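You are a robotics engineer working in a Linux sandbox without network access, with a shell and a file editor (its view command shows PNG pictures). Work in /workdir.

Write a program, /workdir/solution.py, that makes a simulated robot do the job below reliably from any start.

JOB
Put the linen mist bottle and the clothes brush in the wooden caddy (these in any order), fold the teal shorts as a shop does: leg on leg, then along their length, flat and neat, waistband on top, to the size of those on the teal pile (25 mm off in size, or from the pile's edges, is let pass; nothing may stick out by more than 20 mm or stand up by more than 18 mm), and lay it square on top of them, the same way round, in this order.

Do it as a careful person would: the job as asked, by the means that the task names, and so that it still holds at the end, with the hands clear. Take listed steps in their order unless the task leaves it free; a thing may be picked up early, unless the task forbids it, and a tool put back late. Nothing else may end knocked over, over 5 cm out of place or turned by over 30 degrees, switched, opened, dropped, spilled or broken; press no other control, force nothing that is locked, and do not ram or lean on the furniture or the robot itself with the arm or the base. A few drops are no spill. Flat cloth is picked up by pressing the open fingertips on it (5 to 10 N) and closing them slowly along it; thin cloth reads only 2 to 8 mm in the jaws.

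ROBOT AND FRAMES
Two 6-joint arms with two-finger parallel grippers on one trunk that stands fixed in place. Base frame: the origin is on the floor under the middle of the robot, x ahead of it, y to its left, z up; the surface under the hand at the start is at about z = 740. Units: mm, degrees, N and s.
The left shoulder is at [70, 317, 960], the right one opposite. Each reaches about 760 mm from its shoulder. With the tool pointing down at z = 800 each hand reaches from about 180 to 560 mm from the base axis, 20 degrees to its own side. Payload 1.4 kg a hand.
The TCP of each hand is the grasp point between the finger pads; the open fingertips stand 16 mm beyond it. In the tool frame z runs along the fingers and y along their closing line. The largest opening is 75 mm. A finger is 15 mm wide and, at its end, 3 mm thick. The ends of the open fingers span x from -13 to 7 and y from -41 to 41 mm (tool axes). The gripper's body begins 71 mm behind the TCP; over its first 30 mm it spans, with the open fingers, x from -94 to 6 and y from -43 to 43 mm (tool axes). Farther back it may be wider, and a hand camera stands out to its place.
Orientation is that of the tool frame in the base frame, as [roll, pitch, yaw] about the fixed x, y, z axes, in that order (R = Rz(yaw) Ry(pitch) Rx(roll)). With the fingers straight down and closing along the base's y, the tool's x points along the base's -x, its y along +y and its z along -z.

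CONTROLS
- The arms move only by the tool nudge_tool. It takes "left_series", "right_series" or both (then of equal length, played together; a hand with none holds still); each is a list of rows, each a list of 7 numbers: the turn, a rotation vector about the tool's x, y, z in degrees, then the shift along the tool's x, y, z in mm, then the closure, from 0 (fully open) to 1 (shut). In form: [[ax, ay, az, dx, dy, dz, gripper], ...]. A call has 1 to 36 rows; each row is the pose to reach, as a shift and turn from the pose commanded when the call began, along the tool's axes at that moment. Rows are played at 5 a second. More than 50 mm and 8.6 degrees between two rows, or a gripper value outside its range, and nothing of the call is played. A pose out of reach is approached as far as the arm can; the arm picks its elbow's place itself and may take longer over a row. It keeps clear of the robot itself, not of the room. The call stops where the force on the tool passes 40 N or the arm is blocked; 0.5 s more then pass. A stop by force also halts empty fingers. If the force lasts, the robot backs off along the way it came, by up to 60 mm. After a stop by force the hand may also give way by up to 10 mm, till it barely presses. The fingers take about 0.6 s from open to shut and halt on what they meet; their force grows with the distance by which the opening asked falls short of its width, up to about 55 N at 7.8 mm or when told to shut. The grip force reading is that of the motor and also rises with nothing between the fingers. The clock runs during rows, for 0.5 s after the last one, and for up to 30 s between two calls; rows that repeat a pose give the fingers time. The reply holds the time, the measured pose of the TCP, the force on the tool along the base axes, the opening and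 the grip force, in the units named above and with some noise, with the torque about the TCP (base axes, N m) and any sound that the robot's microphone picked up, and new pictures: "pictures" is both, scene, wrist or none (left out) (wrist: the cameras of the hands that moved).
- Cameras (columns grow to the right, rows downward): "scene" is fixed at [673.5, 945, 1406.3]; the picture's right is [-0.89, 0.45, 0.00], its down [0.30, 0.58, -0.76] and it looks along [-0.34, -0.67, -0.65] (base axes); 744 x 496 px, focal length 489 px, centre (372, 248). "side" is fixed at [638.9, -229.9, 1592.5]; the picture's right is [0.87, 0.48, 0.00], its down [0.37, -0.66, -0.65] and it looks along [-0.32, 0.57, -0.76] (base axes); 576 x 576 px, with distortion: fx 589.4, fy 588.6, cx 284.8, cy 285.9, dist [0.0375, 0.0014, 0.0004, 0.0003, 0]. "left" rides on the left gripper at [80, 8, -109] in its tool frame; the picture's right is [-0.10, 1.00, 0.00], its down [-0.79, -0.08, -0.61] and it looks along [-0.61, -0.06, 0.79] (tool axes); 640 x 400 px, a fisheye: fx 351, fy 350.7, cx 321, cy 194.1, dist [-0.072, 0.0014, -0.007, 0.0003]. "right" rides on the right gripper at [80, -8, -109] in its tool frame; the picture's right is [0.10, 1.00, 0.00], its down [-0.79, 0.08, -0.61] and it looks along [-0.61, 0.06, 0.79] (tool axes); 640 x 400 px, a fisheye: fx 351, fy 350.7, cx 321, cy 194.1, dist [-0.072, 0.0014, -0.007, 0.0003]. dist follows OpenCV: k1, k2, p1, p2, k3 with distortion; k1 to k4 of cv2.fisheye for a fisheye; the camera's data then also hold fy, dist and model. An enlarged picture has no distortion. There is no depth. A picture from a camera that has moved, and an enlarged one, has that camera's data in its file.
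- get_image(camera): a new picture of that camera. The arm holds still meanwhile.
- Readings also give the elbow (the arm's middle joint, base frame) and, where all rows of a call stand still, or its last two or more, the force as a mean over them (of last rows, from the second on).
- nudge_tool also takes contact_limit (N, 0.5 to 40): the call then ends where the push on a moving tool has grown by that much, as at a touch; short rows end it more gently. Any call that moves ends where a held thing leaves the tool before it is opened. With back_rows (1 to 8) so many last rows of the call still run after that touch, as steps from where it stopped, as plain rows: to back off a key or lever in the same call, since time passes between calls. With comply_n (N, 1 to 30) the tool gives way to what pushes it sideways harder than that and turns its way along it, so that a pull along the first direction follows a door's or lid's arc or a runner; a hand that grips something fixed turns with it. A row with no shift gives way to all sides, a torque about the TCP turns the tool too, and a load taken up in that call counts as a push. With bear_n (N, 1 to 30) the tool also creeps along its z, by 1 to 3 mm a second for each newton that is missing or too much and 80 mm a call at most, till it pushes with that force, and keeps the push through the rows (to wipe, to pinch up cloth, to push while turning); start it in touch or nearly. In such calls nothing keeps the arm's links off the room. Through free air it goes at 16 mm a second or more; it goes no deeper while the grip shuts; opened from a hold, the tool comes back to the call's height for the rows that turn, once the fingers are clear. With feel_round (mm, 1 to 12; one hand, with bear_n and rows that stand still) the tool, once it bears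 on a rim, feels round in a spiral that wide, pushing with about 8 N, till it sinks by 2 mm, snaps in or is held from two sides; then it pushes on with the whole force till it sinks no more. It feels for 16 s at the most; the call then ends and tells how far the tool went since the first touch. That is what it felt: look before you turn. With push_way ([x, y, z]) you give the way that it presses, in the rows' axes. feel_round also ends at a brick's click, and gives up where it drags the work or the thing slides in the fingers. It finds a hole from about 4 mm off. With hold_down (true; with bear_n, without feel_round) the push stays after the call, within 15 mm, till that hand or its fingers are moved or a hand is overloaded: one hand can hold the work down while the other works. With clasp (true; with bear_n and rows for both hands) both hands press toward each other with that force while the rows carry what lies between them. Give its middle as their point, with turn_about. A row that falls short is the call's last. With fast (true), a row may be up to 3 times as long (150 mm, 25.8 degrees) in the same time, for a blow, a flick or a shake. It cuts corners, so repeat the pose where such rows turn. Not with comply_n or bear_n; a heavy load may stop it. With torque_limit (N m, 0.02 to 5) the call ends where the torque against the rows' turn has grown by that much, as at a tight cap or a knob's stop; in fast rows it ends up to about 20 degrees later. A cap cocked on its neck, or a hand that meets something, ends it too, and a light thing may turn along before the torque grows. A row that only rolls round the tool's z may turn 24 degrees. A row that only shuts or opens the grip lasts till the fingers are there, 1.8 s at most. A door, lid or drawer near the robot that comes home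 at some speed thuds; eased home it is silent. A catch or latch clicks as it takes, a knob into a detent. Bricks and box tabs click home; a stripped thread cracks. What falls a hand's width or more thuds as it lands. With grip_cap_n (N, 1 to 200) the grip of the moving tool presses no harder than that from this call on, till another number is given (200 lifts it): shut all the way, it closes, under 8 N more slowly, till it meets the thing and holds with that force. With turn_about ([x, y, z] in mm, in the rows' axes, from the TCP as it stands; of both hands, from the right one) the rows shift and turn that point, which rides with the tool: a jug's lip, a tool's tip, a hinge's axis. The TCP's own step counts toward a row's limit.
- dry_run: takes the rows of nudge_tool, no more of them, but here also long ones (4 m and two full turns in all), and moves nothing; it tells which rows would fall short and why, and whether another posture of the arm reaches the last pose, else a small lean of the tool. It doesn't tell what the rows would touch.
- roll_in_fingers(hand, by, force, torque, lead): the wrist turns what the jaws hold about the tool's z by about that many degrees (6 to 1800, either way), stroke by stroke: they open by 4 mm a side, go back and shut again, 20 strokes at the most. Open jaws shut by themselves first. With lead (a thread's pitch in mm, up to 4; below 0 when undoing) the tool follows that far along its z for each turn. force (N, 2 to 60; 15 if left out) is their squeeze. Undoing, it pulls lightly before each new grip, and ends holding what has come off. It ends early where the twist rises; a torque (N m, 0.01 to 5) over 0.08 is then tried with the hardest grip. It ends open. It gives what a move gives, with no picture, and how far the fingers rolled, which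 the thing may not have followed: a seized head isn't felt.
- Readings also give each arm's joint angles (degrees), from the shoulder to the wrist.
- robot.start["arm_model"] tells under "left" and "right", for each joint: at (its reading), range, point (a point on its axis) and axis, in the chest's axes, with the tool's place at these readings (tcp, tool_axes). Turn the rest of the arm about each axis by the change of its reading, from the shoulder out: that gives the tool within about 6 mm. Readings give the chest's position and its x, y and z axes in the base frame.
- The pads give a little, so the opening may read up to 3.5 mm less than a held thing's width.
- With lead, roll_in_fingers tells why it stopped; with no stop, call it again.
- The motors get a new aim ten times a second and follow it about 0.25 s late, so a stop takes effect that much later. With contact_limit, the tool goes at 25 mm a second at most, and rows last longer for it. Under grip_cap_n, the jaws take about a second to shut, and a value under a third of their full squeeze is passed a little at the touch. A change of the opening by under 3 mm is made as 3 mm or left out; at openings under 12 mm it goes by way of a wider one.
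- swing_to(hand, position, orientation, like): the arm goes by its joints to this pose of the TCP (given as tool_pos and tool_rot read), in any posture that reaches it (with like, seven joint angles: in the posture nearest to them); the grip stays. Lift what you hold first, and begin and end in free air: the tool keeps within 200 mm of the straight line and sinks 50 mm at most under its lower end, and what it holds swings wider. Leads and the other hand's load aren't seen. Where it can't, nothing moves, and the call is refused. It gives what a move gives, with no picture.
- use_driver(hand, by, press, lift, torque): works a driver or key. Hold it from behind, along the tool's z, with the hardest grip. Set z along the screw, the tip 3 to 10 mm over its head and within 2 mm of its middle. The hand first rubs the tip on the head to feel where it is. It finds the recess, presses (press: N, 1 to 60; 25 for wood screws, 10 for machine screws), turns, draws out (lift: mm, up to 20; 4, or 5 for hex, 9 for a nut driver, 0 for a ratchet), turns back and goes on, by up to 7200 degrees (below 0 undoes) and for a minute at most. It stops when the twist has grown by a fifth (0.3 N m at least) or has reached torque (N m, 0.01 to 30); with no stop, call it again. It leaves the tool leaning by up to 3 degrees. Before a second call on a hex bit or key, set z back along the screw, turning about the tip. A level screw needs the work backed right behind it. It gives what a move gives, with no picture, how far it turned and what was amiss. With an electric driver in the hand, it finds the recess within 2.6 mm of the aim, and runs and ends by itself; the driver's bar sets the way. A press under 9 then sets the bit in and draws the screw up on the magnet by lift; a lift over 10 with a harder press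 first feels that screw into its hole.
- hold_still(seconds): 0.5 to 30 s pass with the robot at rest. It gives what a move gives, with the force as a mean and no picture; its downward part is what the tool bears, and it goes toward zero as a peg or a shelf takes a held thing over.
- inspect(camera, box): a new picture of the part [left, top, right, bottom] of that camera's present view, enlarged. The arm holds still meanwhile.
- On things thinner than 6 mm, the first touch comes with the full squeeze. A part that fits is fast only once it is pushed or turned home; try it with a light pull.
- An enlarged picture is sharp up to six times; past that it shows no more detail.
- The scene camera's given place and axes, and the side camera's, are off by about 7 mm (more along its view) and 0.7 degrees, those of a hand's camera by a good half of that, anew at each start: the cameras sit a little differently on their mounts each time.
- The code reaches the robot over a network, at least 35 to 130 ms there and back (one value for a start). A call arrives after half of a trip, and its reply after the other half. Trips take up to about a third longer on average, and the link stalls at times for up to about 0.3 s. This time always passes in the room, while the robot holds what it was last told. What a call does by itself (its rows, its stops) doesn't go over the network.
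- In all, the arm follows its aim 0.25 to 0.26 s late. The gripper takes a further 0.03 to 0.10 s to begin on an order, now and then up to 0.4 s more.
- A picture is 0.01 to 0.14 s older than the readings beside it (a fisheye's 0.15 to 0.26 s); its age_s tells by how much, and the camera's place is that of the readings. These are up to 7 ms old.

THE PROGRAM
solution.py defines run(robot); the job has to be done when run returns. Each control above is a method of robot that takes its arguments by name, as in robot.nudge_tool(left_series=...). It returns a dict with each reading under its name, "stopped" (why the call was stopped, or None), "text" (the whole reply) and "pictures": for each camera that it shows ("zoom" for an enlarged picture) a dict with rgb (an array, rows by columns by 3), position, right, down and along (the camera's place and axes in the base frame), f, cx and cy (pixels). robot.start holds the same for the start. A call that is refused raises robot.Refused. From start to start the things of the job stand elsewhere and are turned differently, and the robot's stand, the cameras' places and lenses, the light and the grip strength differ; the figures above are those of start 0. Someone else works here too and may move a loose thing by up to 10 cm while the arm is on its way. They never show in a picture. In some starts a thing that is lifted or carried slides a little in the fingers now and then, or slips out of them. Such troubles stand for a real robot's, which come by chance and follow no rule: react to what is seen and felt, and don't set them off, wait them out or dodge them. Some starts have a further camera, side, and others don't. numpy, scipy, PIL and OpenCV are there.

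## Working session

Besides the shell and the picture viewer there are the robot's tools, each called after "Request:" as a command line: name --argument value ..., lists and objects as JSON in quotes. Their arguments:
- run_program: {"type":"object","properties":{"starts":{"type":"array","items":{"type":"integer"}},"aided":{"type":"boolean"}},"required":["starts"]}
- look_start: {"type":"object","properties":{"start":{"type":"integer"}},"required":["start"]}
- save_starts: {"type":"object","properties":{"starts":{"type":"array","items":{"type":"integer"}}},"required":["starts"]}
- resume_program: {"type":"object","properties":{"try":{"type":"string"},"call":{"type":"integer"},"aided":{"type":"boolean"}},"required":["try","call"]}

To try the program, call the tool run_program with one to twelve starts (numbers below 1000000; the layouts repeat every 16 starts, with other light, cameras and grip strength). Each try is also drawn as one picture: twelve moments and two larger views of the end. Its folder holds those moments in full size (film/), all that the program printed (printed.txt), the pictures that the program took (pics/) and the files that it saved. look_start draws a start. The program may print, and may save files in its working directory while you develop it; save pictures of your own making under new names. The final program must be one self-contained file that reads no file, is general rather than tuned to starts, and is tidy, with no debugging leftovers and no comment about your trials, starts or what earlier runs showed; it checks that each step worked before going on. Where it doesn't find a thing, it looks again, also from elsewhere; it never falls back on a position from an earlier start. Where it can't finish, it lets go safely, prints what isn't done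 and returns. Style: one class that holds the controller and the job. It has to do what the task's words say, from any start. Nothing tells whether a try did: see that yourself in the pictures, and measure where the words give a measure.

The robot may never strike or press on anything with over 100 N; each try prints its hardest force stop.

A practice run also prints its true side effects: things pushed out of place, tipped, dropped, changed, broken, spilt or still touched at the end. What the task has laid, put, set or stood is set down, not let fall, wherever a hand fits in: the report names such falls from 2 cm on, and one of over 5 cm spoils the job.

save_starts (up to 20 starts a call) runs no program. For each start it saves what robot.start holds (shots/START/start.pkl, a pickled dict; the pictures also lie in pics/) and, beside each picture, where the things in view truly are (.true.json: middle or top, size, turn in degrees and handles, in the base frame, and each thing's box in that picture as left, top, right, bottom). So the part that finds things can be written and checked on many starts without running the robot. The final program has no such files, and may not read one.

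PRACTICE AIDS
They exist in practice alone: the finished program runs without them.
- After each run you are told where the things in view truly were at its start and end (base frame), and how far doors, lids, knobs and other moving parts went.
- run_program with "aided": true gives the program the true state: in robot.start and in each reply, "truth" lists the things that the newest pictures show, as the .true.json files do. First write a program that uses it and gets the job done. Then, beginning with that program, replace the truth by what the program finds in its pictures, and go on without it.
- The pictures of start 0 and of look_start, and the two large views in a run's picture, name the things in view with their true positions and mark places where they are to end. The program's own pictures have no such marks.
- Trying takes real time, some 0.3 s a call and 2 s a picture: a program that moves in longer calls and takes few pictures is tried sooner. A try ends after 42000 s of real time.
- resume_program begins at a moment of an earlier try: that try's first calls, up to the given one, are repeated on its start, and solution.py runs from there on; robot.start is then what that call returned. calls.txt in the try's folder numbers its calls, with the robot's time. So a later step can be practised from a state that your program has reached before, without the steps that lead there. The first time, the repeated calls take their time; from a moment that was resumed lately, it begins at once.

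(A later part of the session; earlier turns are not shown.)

View /workdir/dev/m2.png

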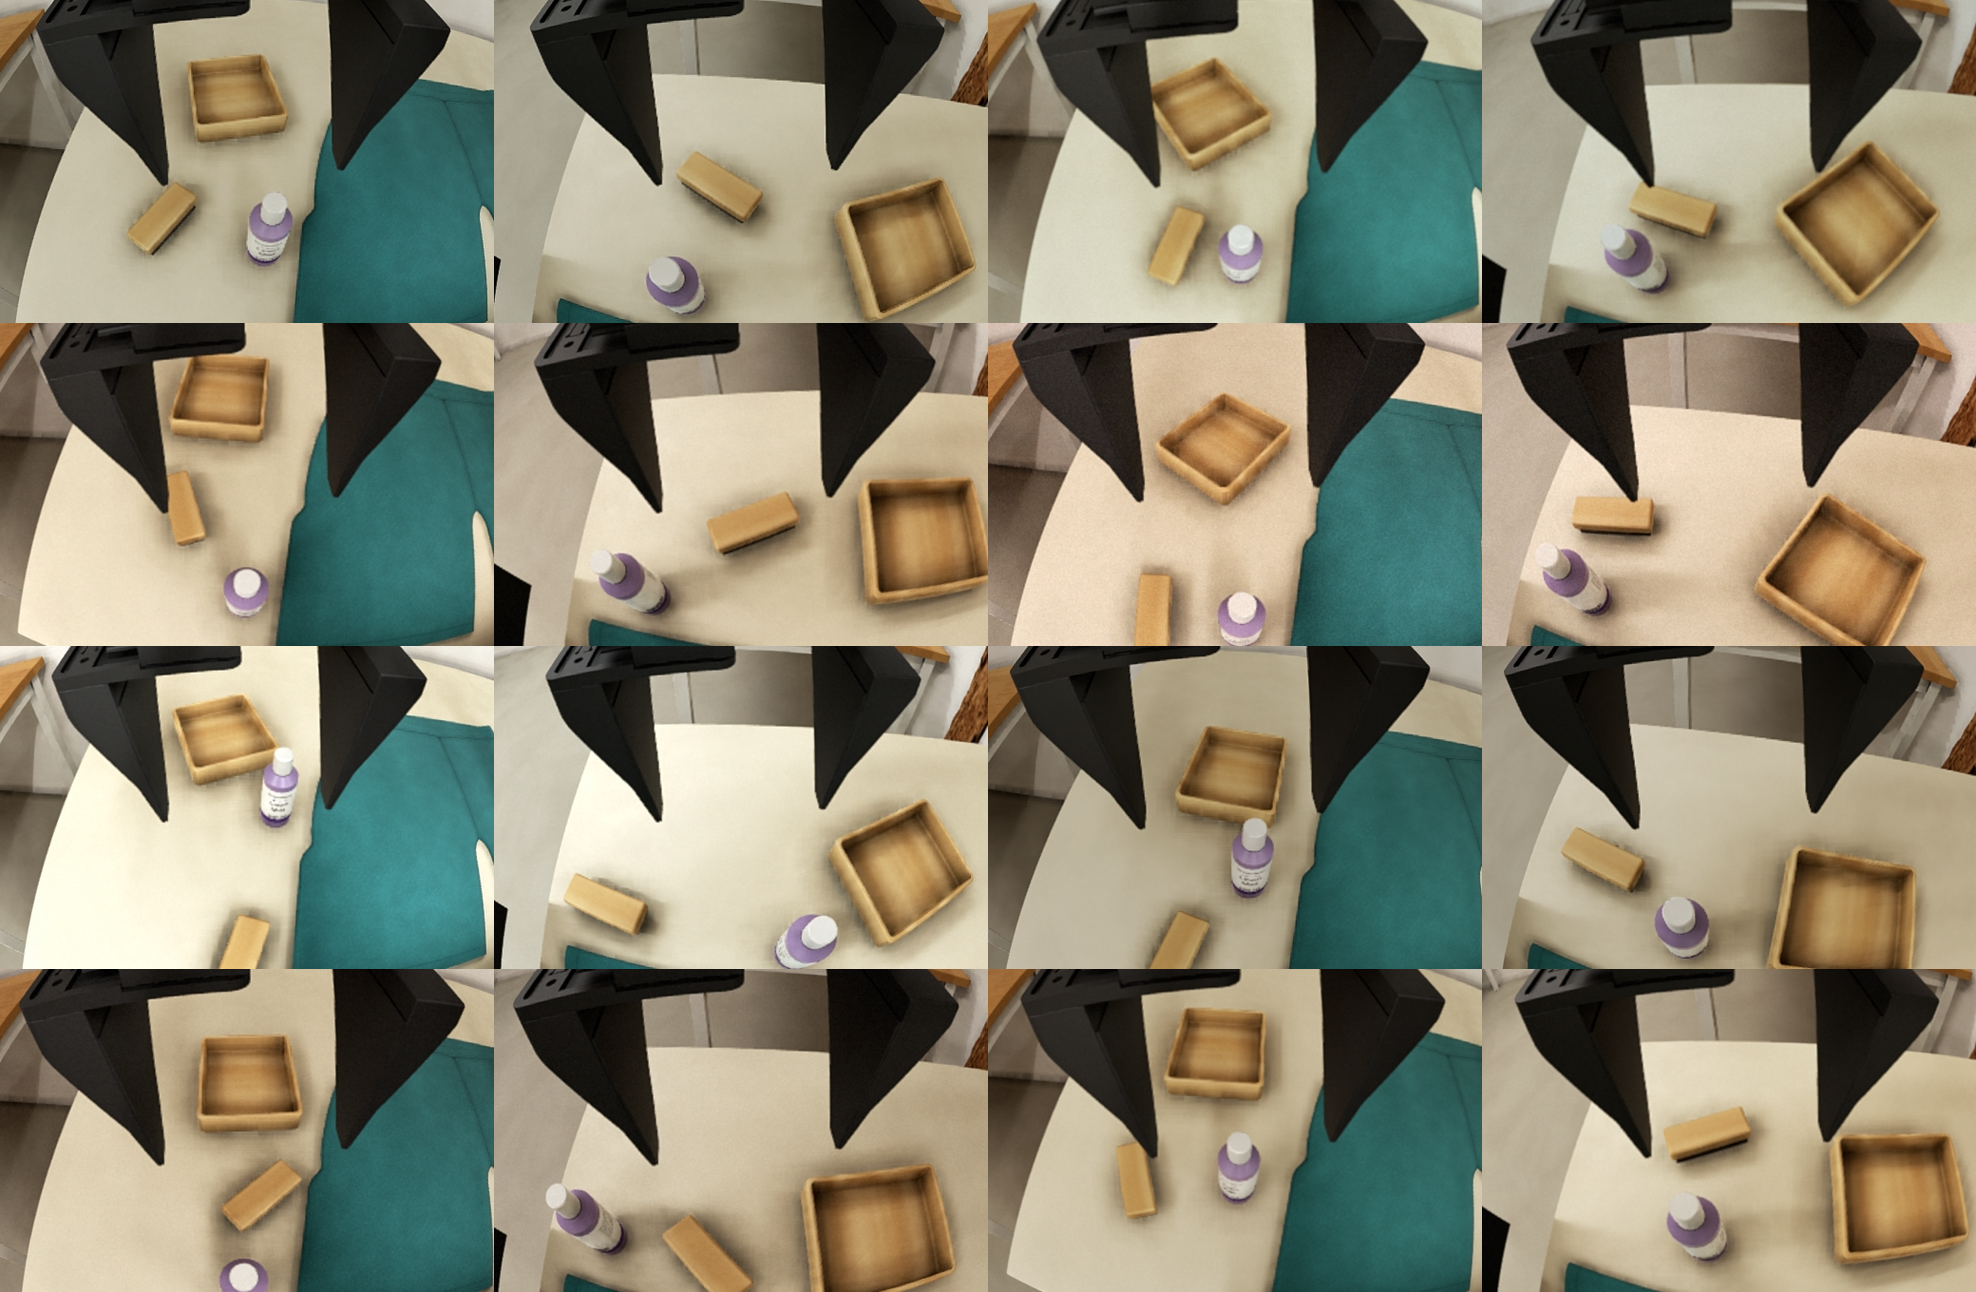

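```bash
cd /workdir; ls -la src dev runs | head -150
```

```text
dev:
total 3848
drwxr-xr-x 2 agent agent    4096 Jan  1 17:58 .
drwxr-xr-x 8 agent agent    4096 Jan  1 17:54 ..
-rw-r--r-- 1 agent agent   13140 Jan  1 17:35 base.py
-rw-r--r-- 1 agent agent     992 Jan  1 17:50 c1.py
-rw-r--r-- 1 agent agent     176 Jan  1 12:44 cal_4_scene.npy
-rw-r--r-- 1 agent agent     176 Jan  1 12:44 cal_4_side.npy
-rw-r--r-- 1 agent agent     390 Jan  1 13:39 calan.py
-rw-r--r-- 1 agent agent    2165 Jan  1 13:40 calfit.py
-rw-r--r-- 1 agent agent    1069 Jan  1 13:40 calres.pkl
-rw-r--r-- 1 agent agent   79277 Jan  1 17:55 campose.pkl
-rw-r--r-- 1 agent agent    1095 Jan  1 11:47 e1.py
-rw-r--r-- 1 agent agent    1174 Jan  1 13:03 e10.py
-rw-r--r-- 1 agent agent    2954 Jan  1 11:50 e2.py
-rw-r--r-- 1 agent agent     880 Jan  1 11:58 e3.py
-rw-r--r-- 1 agent agent    1530 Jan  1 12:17 e4.py
-rw-r--r-- 1 agent agent    1648 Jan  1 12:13 e5.py
-rw-r--r-- 1 agent agent    1181 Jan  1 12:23 e6.py
-rw-r--r-- 1 agent agent     637 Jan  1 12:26 e7.py
-rw-r--r-- 1 agent agent     928 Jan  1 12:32 e8.py
-rw-r--r-- 1 agent agent    1531 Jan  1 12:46 e9.py
-rw-r--r-- 1 agent agent    1138 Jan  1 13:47 f1.py
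-rw-r--r-- 1 agent agent     493 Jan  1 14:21 f2.py
-rw-r--r-- 1 agent agent     578 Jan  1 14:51 f3.py
-rw-r--r-- 1 agent agent     536 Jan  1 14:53 f4.py
-rw-r--r-- 1 agent agent     626 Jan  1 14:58 f5.py
-rw-r--r-- 1 agent agent     574 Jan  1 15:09 f6.py
-rw-r--r-- 1 agent agent    1164 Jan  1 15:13 f7.py
-rw-r--r-- 1 agent agent    3535 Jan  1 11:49 fitcam.py
-rw-r--r-- 1 agent agent    1531 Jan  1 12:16 fitcol.py
-rw-r--r-- 1 agent agent    1819 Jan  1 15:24 g1.py
-rw-r--r-- 1 agent agent    1160 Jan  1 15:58 g2.py
-rw-r--r-- 1 agent agent     436 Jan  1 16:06 g3.py
-rw-r--r-- 1 agent agent    1815 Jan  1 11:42 geo.py
-rw-r--r-- 1 agent agent    1231 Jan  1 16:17 h1.py
-rw-r--r-- 1 agent agent    1511 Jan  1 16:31 h2.py
-rw-r--r-- 1 agent agent     911 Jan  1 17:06 h3.py
-rw-r--r-- 1 agent agent    1564 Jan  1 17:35 h4.py
-rw-r--r-- 1 agent agent  328260 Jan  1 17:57 m1.png
-rw-r--r-- 1 agent agent 3168951 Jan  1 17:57 m2.png
-rwxr-xr-x 1 agent agent      55 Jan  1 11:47 mk.sh
-rw-r--r-- 1 agent agent     792 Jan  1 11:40 montage.py
-rw-r--r-- 1 agent agent     731 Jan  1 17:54 off.py
-rw-r--r-- 1 agent agent   15360 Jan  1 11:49 outline.npy
-rw-r--r-- 1 agent agent     305 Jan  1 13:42 piles.py
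-rw-r--r-- 1 agent agent    1146 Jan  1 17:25 pv.py
-rw-r--r-- 1 agent agent  121728 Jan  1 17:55 ref.npy
-rwxr-xr-x 1 agent agent     208 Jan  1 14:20 show.sh
-rw-r--r-- 1 agent agent     597 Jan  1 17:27 t1.py
-rw-r--r-- 1 agent agent     735 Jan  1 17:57 t2.py
-rw-r--r-- 1 agent agent    2500 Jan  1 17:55 t3.py
-rw-r--r-- 1 agent agent    1244 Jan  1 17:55 t4.py
-rw-r--r-- 1 agent agent    1265 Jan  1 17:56 t5.py
-rw-r--r-- 1 agent agent    1687 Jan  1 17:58 t6.py
-rw-r--r-- 1 agent agent    3013 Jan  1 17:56 truecal.pkl
-rw-r--r-- 1 agent agent     780 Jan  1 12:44 view.py

runs:
total 160
drwxr-xr-x 40 agent agent 4096 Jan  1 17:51 .
drwxr-xr-x  8 agent agent 4096 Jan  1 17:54 ..
drwxr-xr-x  3 agent agent 4096 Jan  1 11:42 002_start2
drwxr-xr-x  4 agent agent 4096 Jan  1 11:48 003_start4
drwxr-xr-x  4 agent agent 4096 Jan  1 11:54 004_start4
drwxr-xr-x  4 agent agent 4096 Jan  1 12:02 005_start4
drwxr-xr-x  4 agent agent 4096 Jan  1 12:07 006_start4
drwxr-xr-x  4 agent agent 4096 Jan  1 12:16 007_start4
drwxr-xr-x  4 agent agent 4096 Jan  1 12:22 008_start4
drwxr-xr-x  4 agent agent 4096 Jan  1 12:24 009_start4
drwxr-xr-x  4 agent agent 4096 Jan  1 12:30 010_start4
drwxr-xr-x  4 agent agent 4096 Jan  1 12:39 011_start4
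drwxr-xr-x  4 agent agent 4096 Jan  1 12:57 012_start4
drwxr-xr-x  4 agent agent 4096 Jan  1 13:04 013_start2
drwxr-xr-x  4 agent agent 4096 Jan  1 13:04 013_start4
drwxr-xr-x  4 agent agent 4096 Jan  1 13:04 013_start9
drwxr-xr-x  4 agent agent 4096 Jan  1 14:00 014_start4
drwxr-xr-x  4 agent agent 4096 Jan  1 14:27 015_start4
drwxr-xr-x  4 agent agent 4096 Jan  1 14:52 016_start4
drwxr-xr-x  4 agent agent 4096 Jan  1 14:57 017_start4
drwxr-xr-x  4 agent agent 4096 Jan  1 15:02 018_start4
drwxr-xr-x  4 agent agent 4096 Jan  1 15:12 019_start4
drwxr-xr-x  4 agent agent 4096 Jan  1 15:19 020_start4
drwxr-xr-x  4 agent agent 4096 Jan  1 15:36 021_start4
drwxr-xr-x  4 agent agent 4096 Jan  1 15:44 022_start4
drwxr-xr-x  4 agent agent 4096 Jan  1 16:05 023_start4
drwxr-xr-x  4 agent agent 4096 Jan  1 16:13 024_start4
drwxr-xr-x  4 agent agent 4096 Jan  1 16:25 025_start4
drwxr-xr-x  4 agent agent 4096 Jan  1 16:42 026_start4
drwxr-xr-x  4 agent agent 4096 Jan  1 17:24 027_start4
drwxr-xr-x  4 agent agent 4096 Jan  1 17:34 028_start4
drwxr-xr-x  4 agent agent 4096 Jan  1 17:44 029_start4
drwxr-xr-x  4 agent agent 4096 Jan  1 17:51 030_start0
drwxr-xr-x  4 agent agent 4096 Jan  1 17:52 030_start1
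drwxr-xr-x  4 agent agent 4096 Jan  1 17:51 030_start13
drwxr-xr-x  4 agent agent 4096 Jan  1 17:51 030_start14
drwxr-xr-x  4 agent agent 4096 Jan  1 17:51 030_start2
drwxr-xr-x  4 agent agent 4096 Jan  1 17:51 030_start3
drwxr-xr-x  4 agent agent 4096 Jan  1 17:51 030_start5
drwxr-xr-x  4 agent agent 4096 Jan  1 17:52 030_start9

src:
total 40
drwxr-xr-x 2 agent agent 4096 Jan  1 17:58 .
drwxr-xr-x 8 agent agent 4096 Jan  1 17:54 ..
-rw-r--r-- 1 agent agent 2649 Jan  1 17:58 a_head.py
-rw-r--r-- 1 agent agent 4811 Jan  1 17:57 b_arm.py
-rw-r--r-- 1 agent agent 9943 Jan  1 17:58 d_see.py
-rw-r--r-- 1 agent agent 5146 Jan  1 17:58 e_find.py
```

```bash
cd /workdir; cat src/a_head.py src/b_arm.py
```

```text
"""Put the bottle and the brush in the caddy, fold the teal shorts and lay them on the teal pile.

Units are mm, degrees and N, in the base frame. A hand's pose is the place of its fingertips
and its tool axes, corrected by a calibration that the program makes from its own pictures.
"""
import cv2
import numpy as np
from scipy import ndimage
from scipy.spatial import cKDTree
from scipy.spatial.transform import Rotation

LEFT, RIGHT = HANDS = ("left", "right")
UP = np.array([0.0, 0.0, 1.0])
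TABLE = 740.0
CLOTH = TABLE + 4       # height of the edge of cloth that lies flat
TIP = 16.0              # from the grasp point to the fingertips
OPENING = 75.0
JOINTS = [0, 1, 3, 4, 5, 6]
CELL = 2.0              # the table top is mapped in cells of this size
GRID = np.moveaxis(np.mgrid[180:840:CELL, -700:700:CELL], 0, -1)

BOTTLE, SHOULDER = 40.0, 82.0       # the bottle's diameter and the height of its shoulder
BRUSH = (90.0, 36.0, 28.0)
CADDY = (150.0, 130.0, 35.0)
CADDY_FLOOR = TABLE + 6

# An arm's calibration: six joint offsets, the sag of shoulder, elbow and wrist per N m of
# weight, the turn and shift of the hand camera on its mount, and a shift of the whole arm.
USUAL = np.r_[np.zeros(6), 0.07, 0.0, 1.0, np.zeros(9)]
SPREAD = np.r_[0.7, 0.8, 1.4, 2.5, 1.8, 3.0, 0.05, 0.1, 0.3, [0.3] * 3, [4.0] * 3, [20.0] * 3]


def way(azimuth):
    """The level unit vector at an azimuth."""
    return np.array([np.cos(np.radians(azimuth)), np.sin(np.radians(azimuth)), 0.0])


def azimuth(vector):
    return np.degrees(np.arctan2(vector[1], vector[0]))


def turn(vector):
    """The rotation matrix of a rotation vector."""
    return cv2.Rodrigues(np.radians(np.asarray(vector, float)))[0]


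def turn_vector(matrix):
    return Rotation.from_matrix(matrix).as_rotvec(degrees=True)


def pointing(yaw=0.0, ahead=0.0, aside=0.0):
    """Tool axes with the fingers down and the camera looking along yaw; the fingers then lean
    to their left by aside and are swung forward by ahead."""
    return turn(yaw * UP) @ turn([0, -ahead, 0]) @ turn([aside, 0, 0]) @ np.diag([-1.0, 1.0, -1.0])


def at_level(points, z):
    """The points, or the point, at the height z."""
    flat = np.asarray(points, float)[..., :2]
    return np.concatenate([flat, np.full_like(flat[..., :1], z)], -1)


def slopes_of(function, values):
    """A function's result and its slopes by each of the values."""
    result = function(values)
    return result, np.stack([(function(values + step) - result) / 0.05
                             for step in 0.05 * np.eye(len(values))], -1)


class Unfinished(Exception):
    """A step of the job could not be done."""


class Job:
    def __init__(self, robot):
        self.robot = robot
        self.reading = robot.start
        self.arms = {hand: self.read_model(robot.start, hand) for hand in HANDS}
        self.calibration = {hand: USUAL.copy() for hand in HANDS}
        self.grip = {hand: 0.0 for hand in HANDS}
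        self.aim = {hand: self.read_pose(hand) for hand in HANDS}

    # ---- the arms' geometry ----

    @staticmethod
    def read_model(start, hand):
        model = start["arm_model"][hand]
        chest, axes = np.array(start["chest position"]), np.array(start["chest axes"])
        spin = np.array(model["axis"])[JOINTS] @ axes
        return {"at": np.array(model["at"])[JOINTS], "range": np.array(model["range"])[JOINTS],
                "points": np.array(model["point"])[JOINTS] @ axes + chest,
                "axes": spin / np.linalg.norm(spin, axis=1, keepdims=True),
                "tcp": np.array(model["tcp"]) @ axes + chest,
                "tool": Rotation.from_matrix((np.array(model["tool_axes"]) @ axes).T).as_matrix()}

    def forward(self, hand, joints):
        """Fingertips, tool axes, joint axes and joint points for these joint angles."""
        arm = self.arms[hand]
        frame, shift, axes, points = np.eye(3), np.zeros(3), [], []
        for axis, point, angle in zip(arm["axes"], arm["points"], joints - arm["at"]):
            axes.append(frame @ axis)
            points.append(frame @ point + shift)
            step = turn(axis * angle)
            shift = frame @ (point - step @ point) + shift
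            frame = frame @ step
        tool = frame @ arm["tool"]
        return frame @ arm["tcp"] + shift + TIP * tool[:, 2], tool, np.array(axes), np.array(points)

    def solve(self, hand, tip, tool, elbow):
        """Joint angles that put the fingertips at tip, with the axes as near to tool as the
        joints allow and the elbow bent by at least that much; and by how far they miss."""
        arm = self.arms[hand]
        low, high = arm["range"][:, 0] + 7, arm["range"][:, 1] - 7
        low[2] = elbow
        joints = np.array([azimuth(tip - arm["points"][0]) * arm["axes"][0, 2], 50, 70, 50, 90, 0])
        lever, aim = 120.0, np.array(tip, float)
        for count in range(60):
            now, axes, spins, points = self.forward(hand, joints)
            settled = count >= 12
            aim += 0.7 * settled * (tip - now)
            error = np.r_[aim - now, lever * cv2.Rodrigues(tool @ axes.T)[0].ravel()]
            slope = np.vstack([np.cross(spins, now - points).T, lever * spins.T])
            damping = (0.3 if settled else 0.05) * lever ** 2 * np.eye(6)
            free = np.ones(6, bool)
            for _ in range(3):
                part = slope * free
                step = np.degrees(np.linalg.solve(part.T @ part + damping, part.T @ error))
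                free &= ~((joints <= low) & (step < 0) | (joints >= high) & (step > 0))
            if np.abs(step).max() < 0.02 and np.linalg.norm(tip - now) < 0.2:
                break
            joints = np.clip(joints + step * min(1, 25 / (np.abs(step).max() + 1e-9)), low, high)
        return joints, np.linalg.norm(tip - self.forward(hand, joints)[0])

    def posture(self, hand, tip, tool):
        """As solve; the arm is stretched out only where it has to be."""
        joints, miss = self.solve(hand, tip, tool, 36)
        if miss > 1 or self.forward(hand, joints)[1][2, 2] > -0.45:
            joints, miss = self.solve(hand, tip, tool, 22)
        return joints, miss

    def corrected(self, hand, joints, tip, tool, calibration, sense=1):
        """The true pose for a pose as read; with sense -1 the other way round."""
        tip0, tool0, axes, points = self.forward(hand, joints)
        torque = np.zeros(6)
        for middle, mass, borne in (((points[1] + points[2]) / 2, 1.5, 2),
                                    ((points[2] + points[3]) / 2, 1.2, 3),
                                    ((points[4] + tip0) / 2, 1.3, 6)):
            torque[:borne] += (axes * np.cross(middle - points, -9.81e-3 * mass * UP)).sum(1)[:borne]
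        slack = calibration[:6] + np.r_[0, calibration[6:9], calibration[8], 0] * torque
        tip1, tool1 = self.forward(hand, joints + sense * slack)[:2]
        return tip + tip1 - tip0 + sense * calibration[15:], tool1 @ tool0.T @ tool

    def read_joints(self, hand):
        return np.array(self.reading[hand + "_joint angles"])[JOINTS]

    def read_pose(self, hand):
        tool = Rotation.from_euler("xyz", self.reading[hand + "_tool_rot"], degrees=True).as_matrix()
        return np.array(self.reading[hand + "_tool_pos"]) + TIP * tool[:, 2], tool

    def pose(self, hand):
        return self.corrected(hand, self.read_joints(hand), *self.read_pose(hand),
                              self.calibration[hand])
```

```bash
cd /workdir; cat src/d_see.py src/e_find.py
```

```text
    # ---- the hand cameras ----

    def view(self, hand):
        """A new picture of a hand's camera, with the readings that place it."""
        self.take(self.robot.get_image(camera=hand))
        view = dict(self.reading["pictures"][hand])
        view.update(hand=hand, joints=self.read_joints(hand), read=self.read_pose(hand))
        return view

    def camera(self, view, calibration=None):
        """The true place of a view's camera and its axes (right, down, along) as columns."""
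        if calibration is None:
            calibration = self.calibration[view["hand"]]
        tip0, tool0 = view["read"]
        tip, tool = self.corrected(view["hand"], view["joints"], tip0, tool0, calibration)
        place = tip + tool @ (tool0.T @ (view["position"] - tip0) + calibration[12:15])
        axes = np.column_stack([view["right"], view["down"], view["along"]])
        return place, tool @ turn(calibration[9:12]) @ tool0.T @ axes

    @staticmethod
    def stretch(view, angle):
        """The fisheye's radius in the picture over the angle from its axis."""
        return np.polyval([*view["dist"][::-1], 1], angle ** 2)

    def rays(self, view, pixels):
        """Directions of pixels (column, row) in the camera's axes."""
        flat = (pixels + 0.5 - [view["cx"], view["cy"]]) / [view["f"], view["fy"]]
        angle = radius = np.maximum(np.linalg.norm(flat, axis=1), 1e-9)
        for _ in range(8):
            angle = radius / self.stretch(view, angle)
        return np.column_stack([flat * (np.sin(angle) / radius)[:, None], np.cos(angle)])

    def project(self, view, points, calibration=None):
        """Pixels of points; those far outside the picture are put at (-1000, -1000)."""
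        place, axes = self.camera(view, calibration)
        local = (points - place) @ axes
        radius = np.maximum(np.hypot(local[..., 0], local[..., 1]), 1e-9)
        angle = np.arctan2(radius, local[..., 2])
        flat = local[..., :2] * (angle * self.stretch(view, angle) / radius)[..., None]
        pixels = flat * [view["f"], view["fy"]] + [view["cx"] - 0.5, view["cy"] - 0.5]
        return np.where(angle[..., None] < 1.0, pixels, -1000).astype(np.float32)

    @staticmethod
    def onto(place, rays, z):
        """Where rays from a place meet the level z."""
        return place + rays * ((z - place[2]) / np.minimum(rays[:, 2], -1e-3))[:, None]

    def colours(self, view):
        """The smoothed picture, and masks of teal cloth, wood, the purple bottle and what may hide them."""
        if "colours" not in view:
            rgb = cv2.GaussianBlur(view["rgb"].astype(np.float32), (0, 0), 0.8)
            red, green, blue = np.moveaxis(rgb, -1, 0)
            teal = ndimage.binary_opening((np.minimum(green, 1.2 * blue) - red) / (green + red + 20) > 0.15)
            dark = ~teal & (rgb.max(-1) < 85)
            pixels = self.project(view, at_level(GRID[20:-20:8, 20:-20:8], TABLE))
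            bare = cv2.remap((~teal & ~dark).astype(np.uint8), pixels, None, cv2.INTER_NEAREST) > 0
            table = np.median(cv2.remap(rgb, pixels, None, cv2.INTER_NEAREST)[bare], 0) if bare.any() else 200
            red, green, blue = np.moveaxis(np.log((rgb + 5) / (table + 5)), -1, 0)
            wood = ndimage.binary_opening((red - blue > 0.3) & (rgb[..., 0] > 50))
            purple = ndimage.binary_opening((blue - green > 0.3) & (red - green > 0.03) & (rgb[..., 2] > 60))
            bottle = np.zeros(purple.shape, np.uint8)
            if purple.any():
                cv2.fillConvexPoly(bottle, cv2.convexHull(cv2.findNonZero(purple.astype(np.uint8))), 1)
            white = ~teal & (blue - red > 0.1)
            hidden = ndimage.binary_dilation(ndimage.binary_opening(dark & ~wood & (bottle == 0), iterations=3),
                                             iterations=3)
            view["colours"] = {"rgb": rgb, "teal": (teal, hidden | white | (bottle > 0)),
                               "wood": (wood, hidden | white | (bottle > 0)), "bottle": (bottle > 0, hidden)}
        return view["colours"]

    def outline(self, view):
        """Rays to points where teal cloth meets the bright table, and to points just beside
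        them along that edge."""
        rgb, teal = self.colours(view)["rgb"], self.colours(view)["teal"][0]
        contours = cv2.findContours(teal.astype(np.uint8), cv2.RETR_LIST, cv2.CHAIN_APPROX_NONE)[0]
        pixels, tangents = [np.empty((0, 2))], [np.empty((0, 2))]
        for contour in (c[:, 0].astype(float) for c in contours if len(c) > 60):
            smooth = ndimage.gaussian_filter1d(contour, 3, axis=0, mode="wrap")
            along = np.roll(smooth, -1, 0) - np.roll(smooth, 1, 0)
            pixels.append(contour[::3])
            tangents.append((along / (np.linalg.norm(along, axis=1, keepdims=True) + 1e-9))[::3])
        pixels, tangents = np.vstack(pixels), np.vstack(tangents)
        normals = tangents[:, ::-1] * [-1, 1]
        steps = np.arange(-3, 4.1, 0.5)
        across = pixels[:, None] + steps[:, None] * normals[:, None]
        red = ndimage.map_coordinates(rgb[..., 0], [across[..., 1], across[..., 0]], order=1, cval=np.nan)
        rise = red[:, -1] - red[:, 0]
        good = rise > 50
        share = np.clip((red[good] - red[good, :1]) / rise[good, None], 0, 1)
        pixels = pixels[good] + normals[good] * (steps[-1] + 0.25 - 0.5 * share.sum(1))[:, None]
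        return self.rays(view, pixels), self.rays(view, pixels + tangents[good])

    def calibrate(self, views):
        """Correct both arms so that all their views show the flat cloth's edges in one place.
        Returns by how much the views still disagree."""
        edges = [self.outline(view) for view in views]
        checks = [self.hand_check([view for view in views if view["hand"] == hand]) for hand in HANDS]
        for reach in (90, 60, 45, 30, 20, 14, 10, 7, 5, 5, 5):
            traces = [self.trace(view, *edge) for view, edge in zip(views, edges)]
            owner = np.concatenate([np.full(len(t[0]), k) for k, t in enumerate(traces)])
            points, normals, slopes, noise = (np.concatenate(part) for part in zip(*traces))
            keys = np.column_stack([points, 1.5 * reach * normals])
            rows, misses, weights = [], [], []
            for k in np.unique(owner):
                own = np.flatnonzero(owner == k)
                distance, nearest = cKDTree(keys[own]).query(keys, distance_upper_bound=reach + 2)
                a = np.flatnonzero(np.isfinite(distance) & (owner != k))
                b = own[nearest[a]]
                normal = (normals[a] + normals[b]) / 2
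                miss = ((points[a] - points[b]) * normal).sum(1)
                rows.append(np.einsum("ni,nij->nj", normal, slopes[a] - slopes[b]))
                misses.append(miss)
                weights.append(1 / (noise[a] ** 2 + noise[b] ** 2) / (1 + (3 * miss / reach) ** 2))
            rows, misses = np.vstack(rows), np.concatenate(misses)
            weights = np.concatenate(weights) * 0.1 / reach
            normal, pull = rows.T @ (rows * weights[:, None]), rows.T @ (weights * misses)
            for k, (hand, check) in enumerate(zip(HANDS, checks)):
                own = slice(k * len(USUAL), (k + 1) * len(USUAL))
                miss, slope = slopes_of(check, self.calibration[hand])
                normal[own, own] += slope.T @ slope
                pull[own] += slope.T @ miss
            for hand, step in zip(HANDS, np.split(np.linalg.solve(normal, pull), 2)):
                self.calibration[hand] = self.calibration[hand] - step
        return np.median(np.abs(misses))

    def hand_check(self, views):
        """A function that tells how far a calibration strays from what else is known: the usual
        values, small errors in the middle of the arm's reach, and the fingertips as seen."""
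        view, hand = views[0], views[0]["hand"]
        middle = at_level(self.arms[hand]["points"][0] + [340, 0, 0], TABLE + 210)
        joints = self.posture(hand, middle, pointing())[0]

        def fingertips(calibration):
            tip, tool = self.corrected(hand, view["joints"], *view["read"], calibration)
            return self.project(view, tip + np.array([[7, -39.2, 0], [7, 39.2, 0]]) @ tool.T, calibration)

        brightest, seen = np.max([v["rgb"][..., 1] for v in views], 0), []
        for left, top in fingertips(USUAL).astype(int) - 35:
            window = brightest[top:top + 70, left:left + 70]
            labels = ndimage.label(window < 0.4 * np.percentile(window, 90))[0]
            rows, columns = np.nonzero(labels == np.bincount(labels.ravel(), labels.ravel() > 0).argmax())
            seen.append([left + columns[rows < rows.min() + 3].mean(), top + rows.min() - 0.5])
        trust = 0.5 * (np.abs(fingertips(USUAL) - seen).max() < 33)
        return lambda calibration: np.r_[
            (calibration - USUAL) / SPREAD, trust * (fingertips(calibration) - seen).ravel(),
            (self.corrected(hand, joints, middle, pointing(), calibration)[0] - middle) / 3]

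    def trace(self, view, rays, beside):
        """An outline on the table: its points, their normals, how the points move with the
        calibration of both arms, and how unsure they are."""
        def cast(directions, calibration):
            place, axes = self.camera(view, calibration)
            return self.onto(place, directions @ axes.T, CLOTH)[:, :2]

        calibration = self.calibration[view["hand"]]
        down = -(rays @ self.camera(view)[1].T)[:, 2]
        rays, beside, down = rays[down > 0.5], beside[down > 0.5], down[down > 0.5]
        points, slope = slopes_of(lambda changed: cast(rays, changed), calibration)
        normals = (cast(beside, calibration) - points)[:, ::-1] * [-1, 1]
        slopes = np.concatenate([slope * (hand == view["hand"]) for hand in HANDS], -1)
        return points, normals / np.linalg.norm(normals, axis=1, keepdims=True), slopes, 0.7 / down ** 2

    # ---- finding things ----

    def patches(self, views, kind, heights):
        """The places on the table that show this kind of thing at all these heights, as one
        array of points for each connected patch, the largest first."""
        shown, seen = np.zeros((2, *GRID.shape[:2]))
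        for view in views:
            mask, hidden = self.colours(view)[kind]
            place = self.camera(view)[0]
            layers = np.dstack([mask, ~hidden | mask]).astype(np.float32)
            hit, known = np.moveaxis(np.min(
                [cv2.remap(layers, self.project(view, at_level(GRID, z)), None, cv2.INTER_LINEAR)
                 for z in heights], 0), -1, 0)
            weight = (1 + ((GRID - place[:2]) ** 2).sum(-1) / (place[2] - TABLE) ** 2) ** -3.0
            shown += weight * hit
            seen += weight * known
        labels, count = ndimage.label(ndimage.binary_opening((shown > 0.55 * seen) & (seen > 0.004)))
        return sorted((at_level(GRID[labels == k + 1], 0) for k in range(count)), key=len, reverse=True)

    @staticmethod
    def rectangle(points):
        """Middle, heading of the long side, length and width of the least rectangle round points."""
        middle, (length, width), heading = cv2.minAreaRect(points[:, :2].astype(np.float32))
        if length < width:
            length, width, heading = width, length, heading + 90
        return at_level(middle, 0), (heading + 90) % 180 - 90, length + CELL / 2, width + CELL / 2

    def find_wooden(self, views, size, heights):
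        """Middle and heading of the wooden thing of this length and width, or None."""
        for points in self.patches(views, "wood", heights):
            middle, heading, *found = self.rectangle(points)
            if np.abs(np.subtract(found, size)).max() < 7 + 0.04 * size[0]:
                return middle, heading
        return None

    def find_brush(self, views, floor=TABLE):
        return self.find_wooden(views, BRUSH[:2], (floor + BRUSH[2] - 10, floor + BRUSH[2] - 2))

    def find_caddy(self, views):
        return self.find_wooden(views, CADDY[:2], (TABLE + 4, TABLE + CADDY[2] - 2))

    def find_bottle(self, views, floor=TABLE):
        """The middle of the standing bottle, or None."""
        for points in self.patches(views, "bottle", (floor + 8, floor + SHOULDER))[:1]:
            middle, _, length, width = self.rectangle(points)
            if 0.6 * BOTTLE < width and length < 1.4 * BOTTLE:
                return points.mean(0)
        return None

    def find_open_shorts(self, views):
        """The shorts as they lie open: heading from hem to waist, and on their centre line the
        places of the hem, the crotch and the waist's edge; also their area. Or None."""
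        for points in self.patches(views, "teal", (CLOTH,))[:1]:
            cells = np.round((points[:, :2] - GRID[0, 0]) / CELL).astype(np.int32)
            cloth, hull = np.zeros((2, *GRID.shape[:2]), np.uint8)
            cloth[tuple(cells.T)] = 1
            cv2.fillConvexPoly(hull, cv2.convexHull(cells[:, ::-1].copy()), 1)
            labels, count = ndimage.label(ndimage.binary_opening(hull > cloth, iterations=5))
            if count == 0:
                return None
            gap = at_level(GRID[labels == np.bincount(labels.ravel())[1:].argmax() + 1], 0)
            heading = azimuth(points.mean(0) - gap.mean(0))
            for _ in range(3):
                along, across = (points - gap.mean(0)) @ way(heading), (points - gap.mean(0)) @ way(heading + 90)
                hems = [np.percentile(along[np.abs(across - side * 160) < 90], 0.5) for side in (1, -1)]
                heading -= np.degrees((hems[0] - hems[1]) / 320)
            line = along[np.abs(across) < 4]
            ends = np.mean(hems) - CELL, line.min(), line.max()
            if 80 < ends[1] - ends[0] < 0.7 * (ends[2] - ends[0]):
                return heading, *(gap.mean(0) + end * way(heading) for end in ends), len(points) * CELL ** 2
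        return None

    def find_pile(self, views, shorts):
        """The pile beside the shorts: its corner where both folds meet, its heading from the fold
        to the waistband, its length and its width. Or None."""
        for points in self.patches(views, "teal", (TABLE + 8, TABLE + 26))[:3]:
            middle, heading, width, length = self.rectangle(points)
            if np.linalg.norm(middle - shorts) < 200 or not 200 < length < width < 400:
                continue
            heading += 90 * np.sign((middle - points.mean(0)) @ way(heading + 90))
            for _ in range(3):
                along, across = points @ way(heading), points @ way(heading + 90)
                left = [np.percentile(across[np.abs(along - along.min() - length * share) < 30], 99)
                        for share in (0.25, 0.75)]
                heading += np.degrees((left[1] - left[0]) / (length / 2))
            near = np.percentile(along, 1) - 0.01 * length
            corner = near * way(heading) + (np.mean(left) + 0.01 * width) * way(heading + 90)
            return corner, (heading + 180) % 360 - 180, along.max() - near, np.ptp(across)
        return None
```

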